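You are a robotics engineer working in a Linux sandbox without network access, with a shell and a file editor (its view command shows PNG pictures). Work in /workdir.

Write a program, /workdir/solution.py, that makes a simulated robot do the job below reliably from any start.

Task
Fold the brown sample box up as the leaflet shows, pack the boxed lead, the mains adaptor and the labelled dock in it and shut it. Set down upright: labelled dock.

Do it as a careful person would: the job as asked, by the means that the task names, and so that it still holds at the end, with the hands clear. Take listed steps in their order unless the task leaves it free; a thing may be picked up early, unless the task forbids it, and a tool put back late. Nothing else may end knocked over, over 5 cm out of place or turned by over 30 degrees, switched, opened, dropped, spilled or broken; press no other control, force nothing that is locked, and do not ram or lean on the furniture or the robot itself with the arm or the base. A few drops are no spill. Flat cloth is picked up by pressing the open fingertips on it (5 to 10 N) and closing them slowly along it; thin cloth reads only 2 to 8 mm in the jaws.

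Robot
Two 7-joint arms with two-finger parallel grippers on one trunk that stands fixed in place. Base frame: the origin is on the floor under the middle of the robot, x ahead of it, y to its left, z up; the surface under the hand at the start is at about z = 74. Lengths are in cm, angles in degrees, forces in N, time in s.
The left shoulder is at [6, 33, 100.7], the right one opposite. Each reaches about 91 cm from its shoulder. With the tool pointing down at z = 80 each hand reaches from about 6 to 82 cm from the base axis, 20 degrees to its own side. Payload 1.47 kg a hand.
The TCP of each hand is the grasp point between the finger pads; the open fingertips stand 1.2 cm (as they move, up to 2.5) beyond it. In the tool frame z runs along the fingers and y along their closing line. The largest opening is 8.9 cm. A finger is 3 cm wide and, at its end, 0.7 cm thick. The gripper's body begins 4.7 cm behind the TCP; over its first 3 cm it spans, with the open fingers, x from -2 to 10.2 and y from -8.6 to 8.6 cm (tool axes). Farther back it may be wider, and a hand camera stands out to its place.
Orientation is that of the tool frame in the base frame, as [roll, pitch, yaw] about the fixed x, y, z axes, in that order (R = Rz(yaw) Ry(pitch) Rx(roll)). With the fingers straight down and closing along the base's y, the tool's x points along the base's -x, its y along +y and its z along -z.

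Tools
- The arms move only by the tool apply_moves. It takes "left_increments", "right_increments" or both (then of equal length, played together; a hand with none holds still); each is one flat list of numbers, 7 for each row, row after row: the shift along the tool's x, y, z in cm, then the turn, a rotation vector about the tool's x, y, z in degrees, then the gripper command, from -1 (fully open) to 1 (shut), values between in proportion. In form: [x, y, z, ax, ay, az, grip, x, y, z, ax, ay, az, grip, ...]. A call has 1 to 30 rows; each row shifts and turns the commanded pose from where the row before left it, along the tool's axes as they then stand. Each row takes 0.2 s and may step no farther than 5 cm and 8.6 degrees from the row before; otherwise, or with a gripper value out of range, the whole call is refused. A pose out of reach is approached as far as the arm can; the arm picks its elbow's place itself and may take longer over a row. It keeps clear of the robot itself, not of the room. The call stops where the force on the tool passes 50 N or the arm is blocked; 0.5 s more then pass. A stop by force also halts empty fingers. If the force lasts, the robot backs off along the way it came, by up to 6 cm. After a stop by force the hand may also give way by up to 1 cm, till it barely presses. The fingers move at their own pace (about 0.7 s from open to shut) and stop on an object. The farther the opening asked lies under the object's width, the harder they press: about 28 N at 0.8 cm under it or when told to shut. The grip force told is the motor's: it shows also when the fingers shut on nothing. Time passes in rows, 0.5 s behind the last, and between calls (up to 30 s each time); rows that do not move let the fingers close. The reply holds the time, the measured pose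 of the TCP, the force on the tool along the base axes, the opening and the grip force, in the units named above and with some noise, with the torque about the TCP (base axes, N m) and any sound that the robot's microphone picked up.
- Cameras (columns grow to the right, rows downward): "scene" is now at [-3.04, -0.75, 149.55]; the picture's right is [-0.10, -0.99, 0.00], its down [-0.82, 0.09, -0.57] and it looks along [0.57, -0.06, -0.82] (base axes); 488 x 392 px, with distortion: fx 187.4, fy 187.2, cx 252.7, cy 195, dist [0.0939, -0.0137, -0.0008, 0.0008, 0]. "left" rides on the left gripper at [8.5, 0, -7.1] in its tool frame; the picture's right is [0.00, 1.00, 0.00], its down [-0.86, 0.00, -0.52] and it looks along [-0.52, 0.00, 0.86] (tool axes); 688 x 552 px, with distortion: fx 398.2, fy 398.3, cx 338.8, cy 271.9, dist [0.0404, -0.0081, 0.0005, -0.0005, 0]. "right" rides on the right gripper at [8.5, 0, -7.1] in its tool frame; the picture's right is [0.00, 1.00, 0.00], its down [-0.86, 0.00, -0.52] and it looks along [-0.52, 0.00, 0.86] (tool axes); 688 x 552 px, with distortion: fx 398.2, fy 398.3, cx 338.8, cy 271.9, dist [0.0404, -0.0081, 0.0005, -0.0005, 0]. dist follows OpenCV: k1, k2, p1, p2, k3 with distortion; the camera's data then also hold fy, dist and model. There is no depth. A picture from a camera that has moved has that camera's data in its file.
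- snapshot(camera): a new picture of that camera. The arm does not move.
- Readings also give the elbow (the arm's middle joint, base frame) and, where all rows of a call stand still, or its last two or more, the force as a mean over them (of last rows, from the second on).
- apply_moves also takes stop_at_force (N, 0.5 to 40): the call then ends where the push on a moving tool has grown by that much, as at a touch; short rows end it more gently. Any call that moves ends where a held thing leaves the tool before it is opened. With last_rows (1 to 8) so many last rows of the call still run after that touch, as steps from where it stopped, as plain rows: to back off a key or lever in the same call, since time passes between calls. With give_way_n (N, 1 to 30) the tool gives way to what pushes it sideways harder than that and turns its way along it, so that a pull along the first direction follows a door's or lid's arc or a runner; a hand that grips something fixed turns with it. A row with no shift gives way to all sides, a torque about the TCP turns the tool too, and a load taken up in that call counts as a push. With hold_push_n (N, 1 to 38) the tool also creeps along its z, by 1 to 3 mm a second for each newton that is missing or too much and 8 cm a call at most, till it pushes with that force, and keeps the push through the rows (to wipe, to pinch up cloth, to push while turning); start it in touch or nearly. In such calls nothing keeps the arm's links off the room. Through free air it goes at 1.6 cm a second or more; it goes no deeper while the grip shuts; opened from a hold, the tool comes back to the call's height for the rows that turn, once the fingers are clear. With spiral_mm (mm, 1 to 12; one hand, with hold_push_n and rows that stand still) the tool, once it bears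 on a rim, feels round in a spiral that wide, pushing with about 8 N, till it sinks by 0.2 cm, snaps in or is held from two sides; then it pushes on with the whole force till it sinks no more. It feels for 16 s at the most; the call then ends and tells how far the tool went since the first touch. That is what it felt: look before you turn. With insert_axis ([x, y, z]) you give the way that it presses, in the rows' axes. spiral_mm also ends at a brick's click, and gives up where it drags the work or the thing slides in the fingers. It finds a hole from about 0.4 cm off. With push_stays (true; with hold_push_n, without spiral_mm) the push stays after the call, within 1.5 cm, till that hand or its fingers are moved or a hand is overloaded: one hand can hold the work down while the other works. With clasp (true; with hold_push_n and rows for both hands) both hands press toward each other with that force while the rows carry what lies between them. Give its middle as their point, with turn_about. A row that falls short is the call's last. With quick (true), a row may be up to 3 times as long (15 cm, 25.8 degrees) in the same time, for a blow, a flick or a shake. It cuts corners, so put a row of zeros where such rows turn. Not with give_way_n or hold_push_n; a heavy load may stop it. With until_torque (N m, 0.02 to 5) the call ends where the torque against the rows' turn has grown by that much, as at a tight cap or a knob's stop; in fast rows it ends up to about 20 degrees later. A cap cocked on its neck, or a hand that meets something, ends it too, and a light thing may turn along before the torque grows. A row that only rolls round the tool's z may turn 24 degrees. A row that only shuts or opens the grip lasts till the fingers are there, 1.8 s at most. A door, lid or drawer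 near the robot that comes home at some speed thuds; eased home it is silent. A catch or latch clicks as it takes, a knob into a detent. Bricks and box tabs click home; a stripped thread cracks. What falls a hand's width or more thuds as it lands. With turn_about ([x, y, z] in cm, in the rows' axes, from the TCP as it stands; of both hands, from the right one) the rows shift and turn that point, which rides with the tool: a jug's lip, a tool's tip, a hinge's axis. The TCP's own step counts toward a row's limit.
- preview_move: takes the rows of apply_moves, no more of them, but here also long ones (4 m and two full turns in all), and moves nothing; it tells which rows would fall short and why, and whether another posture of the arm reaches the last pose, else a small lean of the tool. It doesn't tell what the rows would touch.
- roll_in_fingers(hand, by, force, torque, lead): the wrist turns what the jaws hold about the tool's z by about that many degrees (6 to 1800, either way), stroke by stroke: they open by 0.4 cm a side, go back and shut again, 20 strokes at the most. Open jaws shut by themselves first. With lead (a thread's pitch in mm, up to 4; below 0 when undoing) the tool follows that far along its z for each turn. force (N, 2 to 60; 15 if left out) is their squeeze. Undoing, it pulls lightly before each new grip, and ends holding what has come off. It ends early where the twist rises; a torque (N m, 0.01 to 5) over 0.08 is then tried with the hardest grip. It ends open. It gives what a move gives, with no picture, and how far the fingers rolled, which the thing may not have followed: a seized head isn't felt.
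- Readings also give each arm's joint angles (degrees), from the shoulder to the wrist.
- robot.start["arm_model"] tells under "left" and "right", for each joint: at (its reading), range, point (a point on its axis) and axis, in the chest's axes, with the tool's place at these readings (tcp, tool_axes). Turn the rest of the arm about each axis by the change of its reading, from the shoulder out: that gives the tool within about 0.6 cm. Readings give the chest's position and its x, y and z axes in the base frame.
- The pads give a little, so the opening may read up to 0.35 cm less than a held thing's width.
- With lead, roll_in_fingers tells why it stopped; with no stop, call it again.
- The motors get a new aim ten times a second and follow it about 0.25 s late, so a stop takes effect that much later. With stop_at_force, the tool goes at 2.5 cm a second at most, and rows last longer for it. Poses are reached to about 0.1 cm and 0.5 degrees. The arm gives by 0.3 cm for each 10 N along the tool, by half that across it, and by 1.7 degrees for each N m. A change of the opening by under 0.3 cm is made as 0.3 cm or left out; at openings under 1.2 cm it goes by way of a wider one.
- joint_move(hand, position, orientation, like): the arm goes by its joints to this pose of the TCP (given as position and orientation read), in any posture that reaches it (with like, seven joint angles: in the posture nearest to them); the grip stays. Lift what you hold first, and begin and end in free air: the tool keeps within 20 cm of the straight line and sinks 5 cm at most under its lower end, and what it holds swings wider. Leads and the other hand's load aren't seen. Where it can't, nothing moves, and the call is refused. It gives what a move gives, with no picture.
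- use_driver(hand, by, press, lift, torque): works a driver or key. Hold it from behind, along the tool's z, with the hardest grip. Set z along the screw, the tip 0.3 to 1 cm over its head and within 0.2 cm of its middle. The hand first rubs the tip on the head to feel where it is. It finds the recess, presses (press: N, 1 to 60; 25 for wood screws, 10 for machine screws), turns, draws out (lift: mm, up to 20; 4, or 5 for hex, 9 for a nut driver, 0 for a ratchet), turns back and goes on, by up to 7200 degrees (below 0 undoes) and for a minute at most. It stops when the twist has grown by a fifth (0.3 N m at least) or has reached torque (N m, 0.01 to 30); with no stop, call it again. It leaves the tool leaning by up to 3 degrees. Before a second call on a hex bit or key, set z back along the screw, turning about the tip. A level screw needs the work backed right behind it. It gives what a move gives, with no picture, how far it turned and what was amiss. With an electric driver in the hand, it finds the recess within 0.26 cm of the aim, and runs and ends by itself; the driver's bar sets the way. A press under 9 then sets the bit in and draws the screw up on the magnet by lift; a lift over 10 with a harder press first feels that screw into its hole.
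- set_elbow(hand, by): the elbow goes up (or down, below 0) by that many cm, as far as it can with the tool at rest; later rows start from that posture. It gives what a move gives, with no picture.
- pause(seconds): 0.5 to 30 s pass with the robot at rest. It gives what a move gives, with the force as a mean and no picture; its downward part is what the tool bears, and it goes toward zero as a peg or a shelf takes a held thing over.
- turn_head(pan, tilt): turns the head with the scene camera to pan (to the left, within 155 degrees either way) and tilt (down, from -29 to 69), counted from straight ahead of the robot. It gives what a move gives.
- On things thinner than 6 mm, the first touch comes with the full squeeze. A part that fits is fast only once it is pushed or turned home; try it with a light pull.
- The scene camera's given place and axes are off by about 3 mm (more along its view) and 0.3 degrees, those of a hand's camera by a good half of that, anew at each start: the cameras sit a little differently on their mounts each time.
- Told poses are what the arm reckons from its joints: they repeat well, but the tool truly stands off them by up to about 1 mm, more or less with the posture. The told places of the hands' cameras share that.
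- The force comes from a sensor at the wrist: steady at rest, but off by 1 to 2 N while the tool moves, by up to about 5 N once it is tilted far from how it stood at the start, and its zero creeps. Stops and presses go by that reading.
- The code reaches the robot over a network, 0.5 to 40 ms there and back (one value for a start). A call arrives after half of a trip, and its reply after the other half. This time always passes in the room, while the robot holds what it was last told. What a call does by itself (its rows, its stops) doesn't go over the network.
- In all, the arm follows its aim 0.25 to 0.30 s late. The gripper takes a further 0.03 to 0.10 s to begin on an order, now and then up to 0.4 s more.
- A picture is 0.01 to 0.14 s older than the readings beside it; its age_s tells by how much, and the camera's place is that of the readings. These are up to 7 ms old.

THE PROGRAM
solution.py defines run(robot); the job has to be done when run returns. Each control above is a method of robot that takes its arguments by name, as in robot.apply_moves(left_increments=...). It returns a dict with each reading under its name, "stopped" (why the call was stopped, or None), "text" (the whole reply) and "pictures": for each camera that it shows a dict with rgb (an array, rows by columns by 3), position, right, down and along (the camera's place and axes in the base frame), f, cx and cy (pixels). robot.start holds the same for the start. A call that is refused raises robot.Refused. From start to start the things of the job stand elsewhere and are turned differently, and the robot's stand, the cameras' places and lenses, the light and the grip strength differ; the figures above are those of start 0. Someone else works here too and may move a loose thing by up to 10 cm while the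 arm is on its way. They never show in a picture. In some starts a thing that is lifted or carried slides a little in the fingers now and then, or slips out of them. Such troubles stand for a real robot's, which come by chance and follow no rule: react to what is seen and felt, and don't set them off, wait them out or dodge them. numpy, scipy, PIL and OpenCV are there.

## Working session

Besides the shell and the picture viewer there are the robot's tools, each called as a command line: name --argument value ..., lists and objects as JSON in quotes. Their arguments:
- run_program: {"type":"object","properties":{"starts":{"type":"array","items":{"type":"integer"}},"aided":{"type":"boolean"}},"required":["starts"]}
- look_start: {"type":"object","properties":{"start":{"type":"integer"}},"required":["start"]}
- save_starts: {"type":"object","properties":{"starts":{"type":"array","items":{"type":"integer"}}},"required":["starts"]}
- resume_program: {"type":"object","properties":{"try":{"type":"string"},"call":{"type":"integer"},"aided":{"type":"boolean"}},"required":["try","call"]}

Start 0 reads:
t: 0.0
left_position: [44.6, 12.32, 104.31]
left_orientation: [180.0, 0.2, -179.9]
left_force: [0.0, 0.0, 0.0]
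left_torque: [0.0, 0.0, 0.0]
left_opening: 8.88
left_finger_force: 0.0
left_joint angles: [40.9, -8.4, -11.8, 113.4, -1.9, 74.7, -150.2]
left_elbow: [7.31, 33.31, 130.4]
right_position: [39.78, -23.58, 105.33]
right_orientation: [179.9, 0.1, 180.0]
right_force: [0.0, 0.0, 0.0]
right_torque: [0.0, 0.0, 0.0]
right_opening: 8.88
right_finger_force: 0.0
right_joint angles: [50.4, -29.0, -27.4, 126.6, -13.0, 79.8, -151.6]
right_elbow: [1.41, -42.32, 128.59]
chest position: [0.0, -0.0, 100.71]
chest axes: [[1.0, -0.0004, 0.0], [0.0004, 1.0, 0.0], [0.0, 0.0, 1.0]]
head pan, tilt: [-6.0, 55.1]
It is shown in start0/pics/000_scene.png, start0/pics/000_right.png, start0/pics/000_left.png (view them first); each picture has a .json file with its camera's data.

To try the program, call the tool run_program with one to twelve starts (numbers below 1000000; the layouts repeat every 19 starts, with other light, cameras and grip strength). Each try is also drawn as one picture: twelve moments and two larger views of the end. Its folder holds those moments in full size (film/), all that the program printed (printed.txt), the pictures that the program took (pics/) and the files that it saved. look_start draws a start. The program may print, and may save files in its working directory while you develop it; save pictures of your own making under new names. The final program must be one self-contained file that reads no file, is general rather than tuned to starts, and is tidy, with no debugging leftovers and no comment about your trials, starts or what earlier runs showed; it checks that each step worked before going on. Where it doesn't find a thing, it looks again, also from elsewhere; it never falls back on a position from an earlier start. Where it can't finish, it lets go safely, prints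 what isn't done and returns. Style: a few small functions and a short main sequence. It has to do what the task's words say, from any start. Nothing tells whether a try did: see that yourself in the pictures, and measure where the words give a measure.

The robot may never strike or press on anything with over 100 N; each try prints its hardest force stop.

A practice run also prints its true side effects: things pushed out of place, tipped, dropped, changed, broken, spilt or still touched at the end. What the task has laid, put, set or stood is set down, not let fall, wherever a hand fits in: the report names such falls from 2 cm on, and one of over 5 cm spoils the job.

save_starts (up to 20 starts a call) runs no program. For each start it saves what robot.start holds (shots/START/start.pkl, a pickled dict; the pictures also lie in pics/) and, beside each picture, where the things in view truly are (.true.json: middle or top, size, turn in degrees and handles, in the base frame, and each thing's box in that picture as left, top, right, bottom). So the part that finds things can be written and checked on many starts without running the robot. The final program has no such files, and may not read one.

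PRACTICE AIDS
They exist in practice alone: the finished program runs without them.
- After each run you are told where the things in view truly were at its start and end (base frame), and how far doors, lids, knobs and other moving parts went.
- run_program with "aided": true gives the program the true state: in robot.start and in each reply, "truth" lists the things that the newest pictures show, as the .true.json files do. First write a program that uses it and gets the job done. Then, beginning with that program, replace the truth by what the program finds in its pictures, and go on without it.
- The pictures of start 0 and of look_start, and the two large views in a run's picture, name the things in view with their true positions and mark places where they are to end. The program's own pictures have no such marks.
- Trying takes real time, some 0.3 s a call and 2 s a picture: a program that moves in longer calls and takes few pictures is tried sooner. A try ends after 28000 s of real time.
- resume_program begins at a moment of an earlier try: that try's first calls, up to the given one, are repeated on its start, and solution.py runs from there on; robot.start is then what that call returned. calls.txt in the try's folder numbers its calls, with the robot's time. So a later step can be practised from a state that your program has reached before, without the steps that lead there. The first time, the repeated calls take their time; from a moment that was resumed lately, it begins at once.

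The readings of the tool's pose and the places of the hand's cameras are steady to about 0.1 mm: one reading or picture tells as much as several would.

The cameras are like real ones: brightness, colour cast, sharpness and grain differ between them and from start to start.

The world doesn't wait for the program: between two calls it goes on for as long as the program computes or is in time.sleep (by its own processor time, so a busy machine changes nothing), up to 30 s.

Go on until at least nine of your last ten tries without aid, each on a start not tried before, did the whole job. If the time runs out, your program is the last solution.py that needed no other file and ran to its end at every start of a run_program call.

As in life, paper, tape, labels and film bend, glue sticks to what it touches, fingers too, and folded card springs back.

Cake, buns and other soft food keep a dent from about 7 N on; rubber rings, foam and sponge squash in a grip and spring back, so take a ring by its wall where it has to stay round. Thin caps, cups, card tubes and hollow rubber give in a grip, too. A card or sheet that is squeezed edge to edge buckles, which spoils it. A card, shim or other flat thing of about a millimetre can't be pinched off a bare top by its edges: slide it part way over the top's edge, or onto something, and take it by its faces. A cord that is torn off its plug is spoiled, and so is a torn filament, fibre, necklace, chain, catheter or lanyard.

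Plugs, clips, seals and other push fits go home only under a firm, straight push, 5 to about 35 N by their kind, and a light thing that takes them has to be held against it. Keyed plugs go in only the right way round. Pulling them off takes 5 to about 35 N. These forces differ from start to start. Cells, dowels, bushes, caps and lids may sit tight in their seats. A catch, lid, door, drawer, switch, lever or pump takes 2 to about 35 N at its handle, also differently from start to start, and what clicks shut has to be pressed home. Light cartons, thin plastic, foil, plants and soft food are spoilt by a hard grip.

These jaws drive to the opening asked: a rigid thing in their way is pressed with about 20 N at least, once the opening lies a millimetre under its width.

```bash
cd /workdir; ls -laR . | head -50; cat start0/pics/*.json; nproc; free -g
```

```text
.:
total 16
drwxr-xr-x  4 agent agent 4096 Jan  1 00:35 .
drwxr-xr-x 22 root  root  4096 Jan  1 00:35 ..
drwxr-xr-x  2 agent agent 4096 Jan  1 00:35 pics
drwxr-xr-x  3 agent agent 4096 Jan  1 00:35 start0

./pics:
total 8
drwxr-xr-x 2 agent agent 4096 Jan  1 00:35 .
drwxr-xr-x 4 agent agent 4096 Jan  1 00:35 ..

./start0:
total 12
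drwxr-xr-x 3 agent agent 4096 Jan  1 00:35 .
drwxr-xr-x 4 agent agent 4096 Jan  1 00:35 ..
drwxr-xr-x 2 agent agent 4096 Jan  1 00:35 pics

./start0/pics:
total 1288
drwxr-xr-x 2 agent agent   4096 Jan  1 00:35 .
drwxr-xr-x 3 agent agent   4096 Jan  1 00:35 ..
-rw-r--r-- 1 agent agent    271 Jan  1  1970 000_left.json
-rw-r--r-- 1 agent agent 542804 Jan  1  1970 000_left.png
-rw-r--r-- 1 agent agent    271 Jan  1  1970 000_right.json
-rw-r--r-- 1 agent agent 463765 Jan  1  1970 000_right.png
-rw-r--r-- 1 agent agent    274 Jan  1  1970 000_scene.json
-rw-r--r-- 1 agent agent 284651 Jan  1  1970 000_scene.png
{"position": [35.98, 12.35, 111.44], "right": [0.0003, 1.0, 0.002], "down": [0.8551, -0.0013, 0.5183], "along": [0.5183, 0.0016, -0.8551], "f": 398.2, "cx": 338.8, "cy": 271.9, "fy": 398.3, "dist": [0.0404, -0.0081, 0.0005, -0.0005, 0], "model": "radial", "age_s": 0.044}{"position": [31.25, -23.64, 112.3], "right": [0.002, 1.0, 0.0035], "down": [0.8561, -0.0036, 0.5169], "along": [0.5169, 0.0021, -0.8561], "f": 398.2, "cx": 338.8, "cy": 271.9, "fy": 398.3, "dist": [0.0404, -0.0081, 0.0005, -0.0005, 0], "model": "radial", "age_s": 0.022}{"position": [-3.04, -0.75, 149.55], "right": [-0.1043, -0.9945, 0.0], "down": [-0.8155, 0.0855, -0.5724], "along": [0.5692, -0.0597, -0.82], "f": 187.4, "cx": 252.7, "cy": 195.0, "fy": 187.2, "dist": [0.0939, -0.0137, -0.0008, 0.0008, 0], "model": "radial", "age_s": 0.036}2
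               total        used        free      shared  buff/cache   available
Mem:               3           0           3           0           0           3
Swap:              0           0           0
```

View /workdir/start0/pics/000_scene.png

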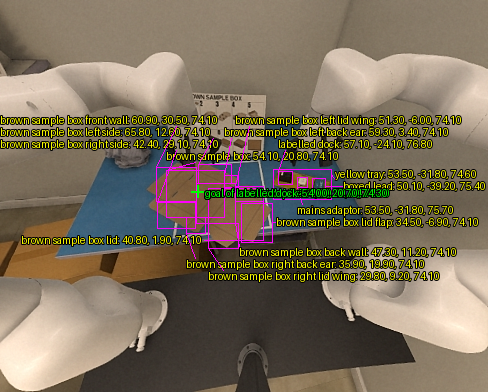

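View /workdir/start0/pics/000_right.png

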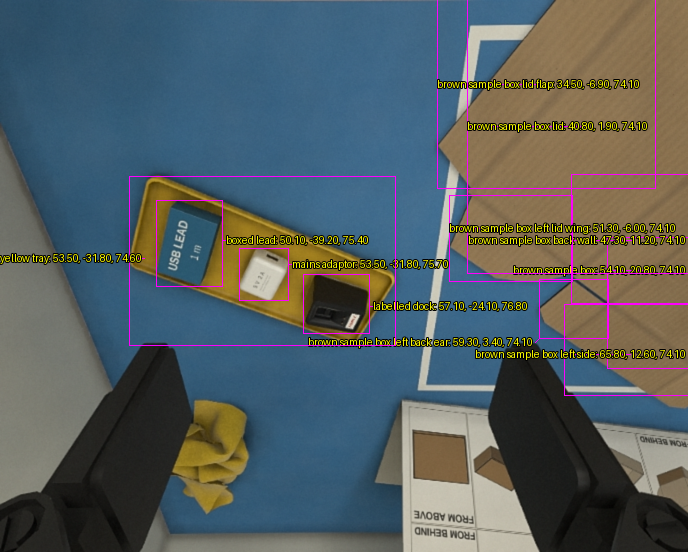

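View /workdir/start0/pics/000_left.png

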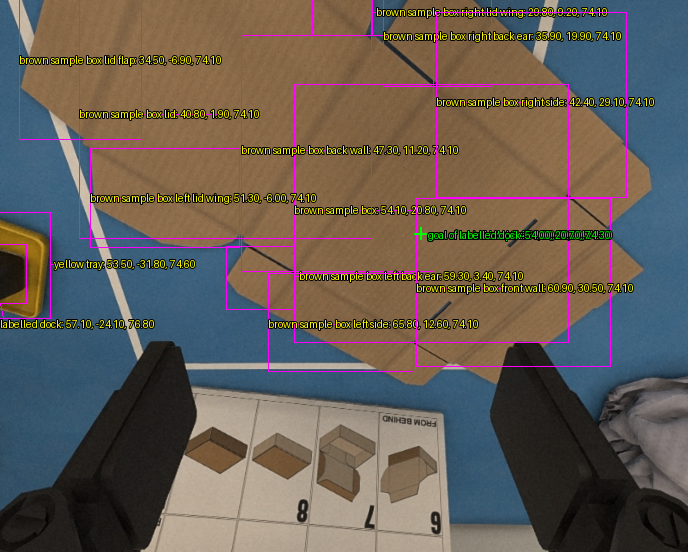

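save_starts --starts '[0,1,2,3,4,5,6,7,8,9,10,11,12,13,14,15,16,17,18]'

```text
shots/0: start.pkl, pics/000_scene.true.json, pics/000_right.true.json, pics/000_left.true.json
shots/1: start.pkl, pics/000_scene.true.json, pics/000_right.true.json, pics/000_left.true.json
shots/2: start.pkl, pics/000_scene.true.json, pics/000_right.true.json, pics/000_left.true.json
shots/3: start.pkl, pics/000_scene.true.json, pics/000_right.true.json, pics/000_left.true.json
shots/4: start.pkl, pics/000_scene.true.json, pics/000_right.true.json, pics/000_left.true.json
shots/5: start.pkl, pics/000_scene.true.json, pics/000_right.true.json, pics/000_left.true.json
shots/6: start.pkl, pics/000_scene.true.json, pics/000_right.true.json, pics/000_left.true.json
shots/7: start.pkl, pics/000_scene.true.json, pics/000_right.true.json, pics/000_left.true.json
shots/8: start.pkl, pics/000_scene.true.json, pics/000_right.true.json, pics/000_left.true.json
shots/9: start.pkl, pics/000_scene.true.json, pics/000_right.true.json, pics/000_left.true.json
shots/10: start.pkl, pics/000_scene.true.json, pics/000_right.true.json, pics/000_left.true.json
shots/11: start.pkl, pics/000_scene.true.json, pics/000_right.true.json, pics/000_left.true.json
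shots/12: start.pkl, pics/000_scene.true.json, pics/000_right.true.json, pics/000_left.true.json
shots/13: start.pkl, pics/000_scene.true.json, pics/000_right.true.json, pics/000_left.true.json
shots/14: start.pkl, pics/000_scene.true.json, pics/000_right.true.json, pics/000_left.true.json
shots/15: start.pkl, pics/000_scene.true.json, pics/000_right.true.json, pics/000_left.true.json
shots/16: start.pkl, pics/000_scene.true.json, pics/000_right.true.json, pics/000_left.true.json
shots/17: start.pkl, pics/000_scene.true.json, pics/000_right.true.json, pics/000_left.true.json
shots/18: start.pkl, pics/000_scene.true.json, pics/000_right.true.json, pics/000_left.true.json
```

```bash
cd /workdir; ls -R shots | head -40; cat shots/0/pics/*.true.json; python3 -c "
import pickle;d=pickle.load(open('shots/0/start.pkl','rb'))
for k,v in d.items():
    if k!='pictures': print(k,v)
print({k:{a:(b if a!='rgb' else b.shape) for a,b in v.items()} for k,v in d['pictures'].items()})
"; python3 -c "import cv2,scipy,numpy,sys;print(cv2.__version__,scipy.__version__,numpy.__version__,sys.version)"; pip list 2>/dev/null
```

```text
shots:
0
1
10
11
12
13
14
15
16
17
18
2
3
4
5
6
7
8
9

shots/0:
pics
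start.pkl

shots/0/pics:
000_left.json
000_left.png
000_left.true.json
000_right.json
000_right.png
000_right.true.json
000_scene.json
000_scene.png
000_scene.true.json

shots/1:
pics
start.pkl

{"time_s": 0.0, "things": [{"name": "brown sample box", "centre": [54.1, 20.8, 74.1], "size": [22.3, 17.3, 0.3], "yaw": 145.0, "tilt": 0, "foot_top_z": [74.0, 74.3], "box": [294, 84, 568, 342]}, {"name": "boxed lead", "centre": [50.1, -39.2, 75.4], "size": [7.8, 4.6, 2.0], "yaw": 157.0, "tilt": 0, "foot_top_z": [74.4, 76.4]}, {"name": "brown sample box inside", "top": [54.0, 20.7, 74.3], "size": [19.6, 13.6], "yaw": 145.0}, {"name": "mains adaptor", "centre": [53.5, -31.8, 75.7], "size": [4.6, 3.8, 2.6], "yaw": 152.0, "tilt": 0, "foot_top_z": [74.4, 77.0]}, {"name": "labelled dock", "centre": [57.1, -24.1, 76.8], "size": [4.4, 6.6, 4.8], "yaw": 159.0, "tilt": 0, "foot_top_z": [74.4, 79.2], "box": [-19, 244, 26, 303]}, {"name": "brown sample box back wall", "centre": [47.3, 11.2, 74.1], "moves": "turns", "axis": [-0.82, 0.58, 0.0], "pivot": [49.1, 13.7, 74.1], "now": -0.0, "shut_open": [90.0, 0.0], "box": [241, 35, 433, 271]}, {"name": "brown sample box lid", "centre": [40.8, 1.9, 74.1], "moves": "turns", "axis": [-0.82, 0.58, 0.0], "pivot": [45.5, 8.6, 74.1], "now": 0.0, "shut_open": [90.0, 0.0], "box": [79, -13, 371, 238]}, {"name": "brown sample box right back ear", "centre": [35.9, 19.9, 74.1], "handles": [[35.0, 17.8, 74.1]], "moves": "turns", "axis": [-0.82, 0.58, 0.0], "pivot": [37.6, 22.3, 74.1], "now": 0.0, "shut_open": [90.0, 0.0], "box": [383, -11, 491, 86]}, {"name": "brown sample box right lid wing", "centre": [29.8, 9.2, 74.1], "handles": [[27.1, 9.2, 74.1]], "moves": "turns", "axis": [0.58, 0.82, 0.0], "pivot": [32.0, 8.1, 74.1], "now": 0.0, "shut_open": [90.0, 0.0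], "box": [312, -10, 372, 35]}, {"name": "brown sample box right side", "centre": [42.4, 29.1, 74.1], "moves": "turns", "axis": [0.58, 0.82, 0.0], "pivot": [45.0, 27.3, 74.1], "now": 0.0, "shut_open": [90.0, 0.0], "box": [436, 12, 626, 197]}, {"name": "brown sample box left back ear", "centre": [59.3, 3.4, 74.1], "handles": [[57.0, 2.2, 74.1]], "moves": "turns", "axis": [-0.82, 0.58, 0.0], "pivot": [61.1, 5.7, 74.1], "now": 0.0, "shut_open": [90.0, 0.0], "box": [226, 246, 295, 309]}, {"name": "yellow tray", "centre": [53.5, -31.8, 74.6], "size": [11.0, 27.0, 1.2], "yaw": 155.0, "tilt": 0, "foot_top_z": [74.0, 75.2], "box": [-19, 212, 50, 318]}, {"name": "brown sample box lid flap", "centre": [34.5, -6.9, 74.1], "handles": [[33.4, -8.6, 74.1]], "moves": "turns", "axis": [-0.82, 0.58, 0.0], "pivot": [36.1, -4.7, 74.1], "now": -0.0, "shut_open": [90.0, 0.0], "box": [19, -15, 141, 139]}, {"name": "brown sample box left lid wing", "centre": [51.3, -6.0, 74.1], "handles": [[52.3, -8.5, 74.1]], "moves": "turns", "axis": [-0.58, -0.82, 0.0], "pivot": [49.5, -4.2, 74.1], "now": 0.0, "shut_open": [90.0, 0.0], "box": [90, 148, 239, 247]}, {"name": "brown sample box left side", "centre": [65.8, 12.6, 74.1], "moves": "turns", "axis": [-0.58, -0.82, 0.0], "pivot": [63.2, 14.4, 74.1], "now": 0.0, "shut_open": [90.0, 0.0], "box": [268, 273, 413, 371]}, {"name": "brown sample box front wall", "centre": [60.9, 30.5, 74.1], "moves": "turns", "axis": [0.82, -0.58, 0.0], "pivot": [59.1, 27.9, 74.1], "now": -0.0, "shut_open": [90.0, 0.0], "box": [416, 198, 610, 366]}]}{"time_s": 0.0, "things": [{"name": "brown sample box", "centre": [54.1, 20.8, 74.1], "size": [22.3, 17.3, 0.3], "yaw": 145.0, "tilt": 0, "foot_top_z": [74.0, 74.3], "box": [607, 237, 696, 368]}, {"name": "boxed lead", "centre":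 [50.1, -39.2, 75.4], "size": [7.8, 4.6, 2.0], "yaw": 157.0, "tilt": 0, "foot_top_z": [74.4, 76.4], "box": [156, 200, 222, 286]}, {"name": "brown sample box inside", "top": [54.0, 20.7, 74.3], "size": [19.6, 13.6], "yaw": 145.0}, {"name": "mains adaptor", "centre": [53.5, -31.8, 75.7], "size": [4.6, 3.8, 2.6], "yaw": 152.0, "tilt": 0, "foot_top_z": [74.4, 77.0], "box": [239, 248, 288, 300]}, {"name": "labelled dock", "centre": [57.1, -24.1, 76.8], "size": [4.4, 6.6, 4.8], "yaw": 159.0, "tilt": 0, "foot_top_z": [74.4, 79.2], "box": [303, 274, 369, 333]}, {"name": "brown sample box back wall", "centre": [47.3, 11.2, 74.1], "moves": "turns", "axis": [-0.82, 0.58, 0.0], "pivot": [49.1, 13.7, 74.1], "now": -0.0, "shut_open": [90.0, 0.0], "box": [571, 174, 696, 303]}, {"name": "brown sample box lid", "centre": [40.8, 1.9, 74.1], "moves": "turns", "axis": [-0.82, 0.58, 0.0], "pivot": [45.5, 8.6, 74.1], "now": 0.0, "shut_open": [90.0, 0.0], "box": [467, -15, 699, 273]}, {"name": "brown sample box right back ear", "centre": [35.9, 19.9, 74.1], "handles": [[35.0, 17.8, 74.1]], "moves": "turns", "axis": [-0.82, 0.58, 0.0], "pivot": [37.6, 22.3, 74.1], "now": 0.0, "shut_open": [90.0, 0.0]}, {"name": "brown sample box right lid wing", "centre": [29.8, 9.2, 74.1], "handles": [[27.1, 9.2, 74.1]], "moves": "turns", "axis": [0.58, 0.82, 0.0], "pivot": [32.0, 8.1, 74.1], "now": 0.0, "shut_open": [90.0, 0.0]}, {"name": "brown sample box right side", "centre": [42.4, 29.1, 74.1], "moves": "turns", "axis": [0.58, 0.82, 0.0], "pivot": [45.0, 27.3, 74.1], "now": 0.0, "shut_open": [90.0, 0.0]}, {"name": "brown sample box left back ear", "centre": [59.3, 3.4, 74.1], "handles": [[57.0, 2.2, 74.1]], "moves": "turns", "axis": [-0.82, 0.58, 0.0], "pivot": [61.1, 5.7, 74.1], "now": 0.0, "shut_open":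 [90.0, 0.0], "box": [539, 279, 608, 338]}, {"name": "yellow tray", "centre": [53.5, -31.8, 74.6], "size": [11.0, 27.0, 1.2], "yaw": 155.0, "tilt": 0, "foot_top_z": [74.0, 75.2], "box": [129, 176, 395, 345]}, {"name": "brown sample box lid flap", "centre": [34.5, -6.9, 74.1], "handles": [[33.4, -8.6, 74.1]], "moves": "turns", "axis": [-0.82, 0.58, 0.0], "pivot": [36.1, -4.7, 74.1], "now": -0.0, "shut_open": [90.0, 0.0], "box": [437, -14, 655, 188]}, {"name": "brown sample box left lid wing", "centre": [51.3, -6.0, 74.1], "handles": [[52.3, -8.5, 74.1]], "moves": "turns", "axis": [-0.58, -0.82, 0.0], "pivot": [49.5, -4.2, 74.1], "now": 0.0, "shut_open": [90.0, 0.0], "box": [449, 195, 572, 281]}, {"name": "brown sample box left side", "centre": [65.8, 12.6, 74.1], "moves": "turns", "axis": [-0.58, -0.82, 0.0], "pivot": [63.2, 14.4, 74.1], "now": 0.0, "shut_open": [90.0, 0.0], "box": [564, 304, 696, 395]}, {"name": "brown sample box front wall", "centre": [60.9, 30.5, 74.1], "moves": "turns", "axis": [0.82, -0.58, 0.0], "pivot": [59.1, 27.9, 74.1], "now": -0.0, "shut_open": [90.0, 0.0]}]}{"time_s": 0.0, "things": [{"name": "brown sample box", "centre": [54.1, 20.8, 74.1], "size": [22.3, 17.3, 0.3], "yaw": 145.0, "tilt": 0, "foot_top_z": [74.0, 74.3], "box": [166, 170, 224, 217]}, {"name": "boxed lead", "centre": [50.1, -39.2, 75.4], "size": [7.8, 4.6, 2.0], "yaw": 157.0, "tilt": 0, "foot_top_z": [74.4, 76.4], "box": [312, 178, 325, 195]}, {"name": "brown sample box inside", "top": [54.0, 20.7, 74.3], "size": [19.6, 13.6], "yaw": 145.0}, {"name": "mains adaptor", "centre": [53.5, -31.8, 75.7], "size": [4.6, 3.8, 2.6], "yaw": 152.0, "tilt": 0, "foot_top_z": [74.4, 77.0], "box": [297, 177, 307, 187]}, {"name": "labelled dock", "centre": [57.1, -24.1, 76.8], "size": [4.4, 6.6,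 4.8], "yaw": 159.0, "tilt": 0, "foot_top_z": [74.4, 79.2], "box": [278, 171, 292, 184]}, {"name": "brown sample box back wall", "centre": [47.3, 11.2, 74.1], "moves": "turns", "axis": [-0.82, 0.58, 0.0], "pivot": [49.1, 13.7, 74.1], "now": -0.0, "shut_open": [90.0, 0.0], "box": [196, 183, 235, 223]}, {"name": "brown sample box lid", "centre": [40.8, 1.9, 74.1], "moves": "turns", "axis": [-0.82, 0.58, 0.0], "pivot": [45.5, 8.6, 74.1], "now": 0.0, "shut_open": [90.0, 0.0], "box": [208, 188, 263, 240]}, {"name": "brown sample box right back ear", "centre": [35.9, 19.9, 74.1], "handles": [[35.0, 17.8, 74.1]], "moves": "turns", "axis": [-0.82, 0.58, 0.0], "pivot": [37.6, 22.3, 74.1], "now": 0.0, "shut_open": [90.0, 0.0], "box": [186, 217, 205, 233]}, {"name": "brown sample box right lid wing", "centre": [29.8, 9.2, 74.1], "handles": [[27.1, 9.2, 74.1]], "moves": "turns", "axis": [0.58, 0.82, 0.0], "pivot": [32.0, 8.1, 74.1], "now": 0.0, "shut_open": [90.0, 0.0], "box": [208, 223, 238, 248]}, {"name": "brown sample box right side", "centre": [42.4, 29.1, 74.1], "moves": "turns", "axis": [0.58, 0.82, 0.0], "pivot": [45.0, 27.3, 74.1], "now": 0.0, "shut_open": [90.0, 0.0], "box": [157, 202, 195, 228]}, {"name": "brown sample box left back ear", "centre": [59.3, 3.4, 74.1], "handles": [[57.0, 2.2, 74.1]], "moves": "turns", "axis": [-0.82, 0.58, 0.0], "pivot": [61.1, 5.7, 74.1], "now": 0.0, "shut_open": [90.0, 0.0], "box": [224, 175, 238, 187]}, {"name": "yellow tray", "centre": [53.5, -31.8, 74.6], "size": [11.0, 27.0, 1.2], "yaw": 155.0, "tilt": 0, "foot_top_z": [74.0, 75.2], "box": [273, 169, 331, 199]}, {"name": "brown sample box lid flap", "centre": [34.5, -6.9, 74.1], "handles": [[33.4, -8.6, 74.1]], "moves": "turns", "axis": [-0.82, 0.58, 0.0], "pivot": [36.1, -4.7, 74.1],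 "now": -0.0, "shut_open": [90.0, 0.0], "box": [241, 203, 272, 242]}, {"name": "brown sample box left lid wing", "centre": [51.3, -6.0, 74.1], "handles": [[52.3, -8.5, 74.1]], "moves": "turns", "axis": [-0.58, -0.82, 0.0], "pivot": [49.5, -4.2, 74.1], "now": 0.0, "shut_open": [90.0, 0.0], "box": [235, 186, 263, 201]}, {"name": "brown sample box left side", "centre": [65.8, 12.6, 74.1], "moves": "turns", "axis": [-0.58, -0.82, 0.0], "pivot": [63.2, 14.4, 74.1], "now": 0.0, "shut_open": [90.0, 0.0], "box": [198, 164, 231, 183]}, {"name": "brown sample box front wall", "centre": [60.9, 30.5, 74.1], "moves": "turns", "axis": [0.82, -0.58, 0.0], "pivot": [59.1, 27.9, 74.1], "now": -0.0, "shut_open": [90.0, 0.0], "box": [156, 167, 196, 201]}]}stopped None
text t: 0.0
left_position: [44.6, 12.32, 104.31]
left_orientation: [180.0, 0.2, -179.9]
left_force: [0.0, 0.0, 0.0]
left_torque: [0.0, 0.0, 0.0]
left_opening: 8.88
left_finger_force: 0.0
left_joint angles: [40.9, -8.4, -11.8, 113.4, -1.9, 74.7, -150.2]
left_elbow: [7.31, 33.31, 130.4]
right_position: [39.78, -23.58, 105.33]
right_orientation: [179.9, 0.1, 180.0]
right_force: [0.0, 0.0, 0.0]
right_torque: [0.0, 0.0, 0.0]
right_opening: 8.88
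right_finger_force: 0.0
right_joint angles: [50.4, -29.0, -27.4, 126.6, -13.0, 79.8, -151.6]
right_elbow: [1.41, -42.32, 128.59]
chest position: [0.0, -0.0, 100.71]
chest axes: [[1.0, -0.0004, 0.0], [0.0004, 1.0, 0.0], [0.0, 0.0, 1.0]]
head pan, tilt: [-6.0, 55.1]
t 0.0
left_position [44.6, 12.32, 104.31]
left_orientation [180.0, 0.2, -179.9]
left_force [0.0, 0.0, 0.0]
left_torque [0.0, 0.0, 0.0]
left_opening 8.88
left_finger_force 0.0
left_joint angles [40.9, -8.4, -11.8, 113.4, -1.9, 74.7, -150.2]
left_elbow [7.31, 33.31, 130.4]
right_position [39.78, -23.58, 105.33]
right_orientation [179.9, 0.1, 180.0]
right_force [0.0, 0.0, 0.0]
right_torque [0.0, 0.0, 0.0]
right_opening 8.88
right_finger_force 0.0
right_joint angles [50.4, -29.0, -27.4, 126.6, -13.0, 79.8, -151.6]
right_elbow [1.41, -42.32, 128.59]
chest position [0.0, -0.0, 100.71]
chest axes [[1.0, -0.0004, 0.0], [0.0004, 1.0, 0.0], [0.0, 0.0, 1.0]]
head pan, tilt [-6.0, 55.1]
arm_model {'left': {'at': [40.93, -8.39, -11.79, 113.36, -1.88, 74.72, -150.17], 'range': [[-175.0, 175.0], [-116.0, 118.0], [-175.0, 175.0], [-3.0, 181.0], [-175.0, 175.0], [-95.0, 178.0], [-175.0, 175.0]], 'point': [[6.0, 33.0, 0.0], [6.0, 33.0, 0.0], [2.77, 35.8, 28.99], [7.31, 33.28, 29.74], [37.9, 16.09, 28.27], [37.9, 16.09, 28.27], [44.53, 12.32, 18.59]], 'axis': [[0.0, 0.0, -1.0], [0.6552, 0.7555, 0.0], [0.1102, -0.0956, -0.9893], [0.4887, 0.872, -0.0298], [-0.8382, 0.4787, 0.2612], [0.4964, 0.8681, 0.0019], [-0.0031, -0.0005, 1.0]], 'slides': [False, False, False, False, False, False, False], 'tcp': [44.57, 12.33, 3.61], 'tool_axes': [[-1.0, -0.0013, -0.0031], [-0.0013, 1.0, 0.0005], [0.0031, 0.0005, -1.0]]}, 'right': {'at': [50.44, -28.97, -27.41, 126.55, -13.02, 79.78, -151.62], 'range': [[-175.0, 175.0], [-116.0, 118.0], [-175.0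, 175.0], [-3.0, 181.0], [-175.0, 175.0], [-95.0, 178.0], [-175.0, 175.0]], 'point': [[6.0, -33.0, 0.0], [6.0, -33.0, 0.0], [-3.04, -43.94, 25.63], [1.42, -42.34, 27.89], [33.09, -27.22, 29.31], [33.09, -27.22, 29.31], [39.79, -23.59, 19.62]], 'axis': [[0.0, 0.0, 1.0], [-0.771, 0.6368, 0.0], [-0.3084, -0.3734, 0.8749], [-0.428, 0.8758, 0.2229], [0.8661, 0.468, -0.1756], [-0.4752, 0.8799, 0.0011], [0.0011, 0.0018, -1.0]], 'slides': [False, False, False, False, False, False, False], 'tcp': [39.8, -23.57, 4.64], 'tool_axes': [[-1.0, 0.0002, -0.0011], [0.0002, 1.0, 0.0018], [0.0011, 0.0018, -1.0]]}}
{'scene': {'position': array([ -3.04,  -0.75, 149.55]), 'right': array([-0.1043, -0.9945,  0.    ]), 'down': array([-0.8155,  0.0855, -0.5724]), 'along': array([ 0.5692, -0.0597, -0.82  ]), 'f': 187.4, 'cx': 252.7, 'cy': 195.0, 'fy': 187.2, 'dist': array([ 0.0939, -0.0137, -0.0008,  0.0008,  0.    ]), 'model': 'radial', 'age_s': 0.036, 'rgb': (392, 488, 3)}, 'right': {'position': array([ 31.25, -23.64, 112.3 ]), 'right': array([0.002 , 1.    , 0.0035]), 'down': array([ 0.8561, -0.0036,  0.5169]), 'along': array([ 0.5169,  0.0021, -0.8561]), 'f': 398.2, 'cx': 338.8, 'cy': 271.9, 'fy': 398.3, 'dist': array([ 0.0404, -0.0081,  0.0005, -0.0005,  0.    ]), 'model': 'radial', 'age_s': 0.022, 'rgb': (552, 688, 3)}, 'left': {'position': array([ 35.98,  12.35, 111.44]), 'right': array([3.e-04, 1.e+00, 2.e-03]), 'down': array([ 0.8551, -0.0013,  0.5183]), 'along': array([ 0.5183,  0.0016, -0.8551]), 'f': 398.2, 'cx': 338.8, 'cy': 271.9, 'fy': 398.3, 'dist': array([ 0.0404, -0.0081,  0.0005, -0.0005,  0.    ]), 'model': 'radial', 'age_s': 0.044, 'rgb': (552, 688, 3)}}
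4.12.0 1.16.1 2.3.5 3.13.15 (main, Aug  5 2026, 12:25:43) [GCC 15.3.0]
```

```bash
cd /workdir; cat > summ.py <<'E'
import json,pickle,numpy as np
for s in range(19):
    T={}
    for c in ['scene','left','right']:
        for t in json.load(open(f'shots/{s}/pics/000_{c}.true.json'))['things']: T[t['name']]=t
    d=pickle.load(open(f'shots/{s}/start.pkl','rb'))
    print('---',s,d['left_position'],d['right_position'],d['chest position'],d['head pan, tilt'])
    for n,t in T.items():
        if 'size' in t: print('   ',n,t.get('centre',t.get('top')),t['size'],t['yaw'])
    b=T['brown sample box']; c=np.array(b['centre'][:2])
    f=np.array(T['brown sample box front wall']['pivot'][:2])-c
    print('    front dir',np.degrees(np.arctan2(f[1],f[0])).round(1), len(T))
E
python3 summ.py
```

```text
--- 0 [44.6, 12.32, 104.31] [39.78, -23.58, 105.33] [0.0, -0.0, 100.71] [-6.0, 55.1]
    brown sample box [54.1, 20.8, 74.1] [22.3, 17.3, 0.3] 145.0
    boxed lead [50.1, -39.2, 75.4] [7.8, 4.6, 2.0] 157.0
    brown sample box inside [54.0, 20.7, 74.3] [19.6, 13.6] 145.0
    mains adaptor [53.5, -31.8, 75.7] [4.6, 3.8, 2.6] 152.0
    labelled dock [57.1, -24.1, 76.8] [4.4, 6.6, 4.8] 159.0
    yellow tray [53.5, -31.8, 74.6] [11.0, 27.0, 1.2] 155.0
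    front dir 54.8 16
--- 1 [36.98, 12.85, 107.11] [44.95, -23.15, 98.2] [0.01, -0.01, 100.69] [-1.4, 58.8]
    brown sample box [39.5, 22.0, 74.1] [22.3, 17.3, 0.3] -161.0
    boxed lead [55.9, -24.7, 75.4] [7.8, 4.6, 2.0] -52.0
    brown sample box inside [39.6, 21.9, 74.3] [19.6, 13.6] -161.0
    mains adaptor [49.2, -29.5, 75.7] [4.6, 3.8, 2.6] -57.0
    labelled dock [42.4, -34.5, 76.8] [4.4, 6.6, 4.8] -50.0
    yellow tray [49.2, -29.5, 74.6] [11.0, 27.0, 1.2] -54.0
    front dir 108.9 16
--- 2 [43.6, 15.5, 102.13] [41.51, -20.49, 105.35] [-0.0, 0.0, 100.71] [3.3, 55.6]
    brown sample box [49.3, 22.7, 74.1] [22.3, 17.3, 0.3] 144.0
    boxed lead [60.9, -31.2, 75.4] [7.8, 4.6, 2.0] -94.0
    brown sample box inside [49.2, 22.6, 74.3] [19.6, 13.6] 144.0
    mains adaptor [52.7, -30.3, 75.7] [4.6, 3.8, 2.6] -99.0
    labelled dock [44.3, -29.4, 76.8] [4.4, 6.6, 4.8] -92.0
    yellow tray [52.7, -30.3, 74.6] [11.0, 27.0, 1.2] -96.0
    front dir 53.9 16
--- 3 [46.07, 4.78, 100.42] [37.37, -27.32, 108.2] [0.02, -0.01, 100.7] [-2.4, 56.3]
    brown sample box [47.6, 16.8, 74.1] [22.3, 17.3, 0.3] -151.0
    boxed lead [41.6, -42.3, 75.4] [7.8, 4.6, 2.0] 121.0
    brown sample box inside [47.7, 16.6, 74.3] [19.6, 13.6] -151.0
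    mains adaptor [48.8, -38.3, 75.7] [4.6, 3.8, 2.6] 116.0
    labelled dock [56.3, -34.3, 76.8] [4.4, 6.6, 4.8] 123.0
    front dir 118.9 16
--- 4 [46.23, 2.85, 107.9] [49.36, -37.79, 107.64] [-0.0, 0.0, 100.71] [-2.6, 57.1]
    brown sample box [47.7, 21.6, 74.1] [22.3, 17.3, 0.3] -176.0
    boxed lead [46.5, -40.1, 75.4] [7.8, 4.6, 2.0] -144.0
    brown sample box inside [47.7, 21.4, 74.3] [19.6, 13.6] -176.0
    mains adaptor [41.9, -33.3, 75.7] [4.6, 3.8, 2.6] -149.0
    labelled dock [37.1, -26.3, 76.8] [4.4, 6.6, 4.8] -142.0
    yellow tray [41.9, -33.3, 74.6] [11.0, 27.0, 1.2] -146.0
    box leaflet [77.3, 12.2, 87.3] [42.0, 19.3, 26.5] -90.0Traceback (most recent call last):
  File "/workdir/summ.py", line 11, in <module>
    f=np.array(T['brown sample box front wall']['pivot'][:2])-c
               ~^^^^^^^^^^^^^^^^^^^^^^^^^^^^^^^
KeyError: 'brown sample box front wall'
```

```bash
cd /workdir; python3 -c "
from PIL import Image
W=Image.new('RGB',(488*4,392*5))
for s in range(19):
    W.paste(Image.open(f'shots/{s}/pics/000_scene.png').crop((122,70,366,266)).resize((488,392),Image.LANCZOS),((s%4)*488,(s//4)*392))
W.save('pics/all.png')
"
```

```text
(no output)
```

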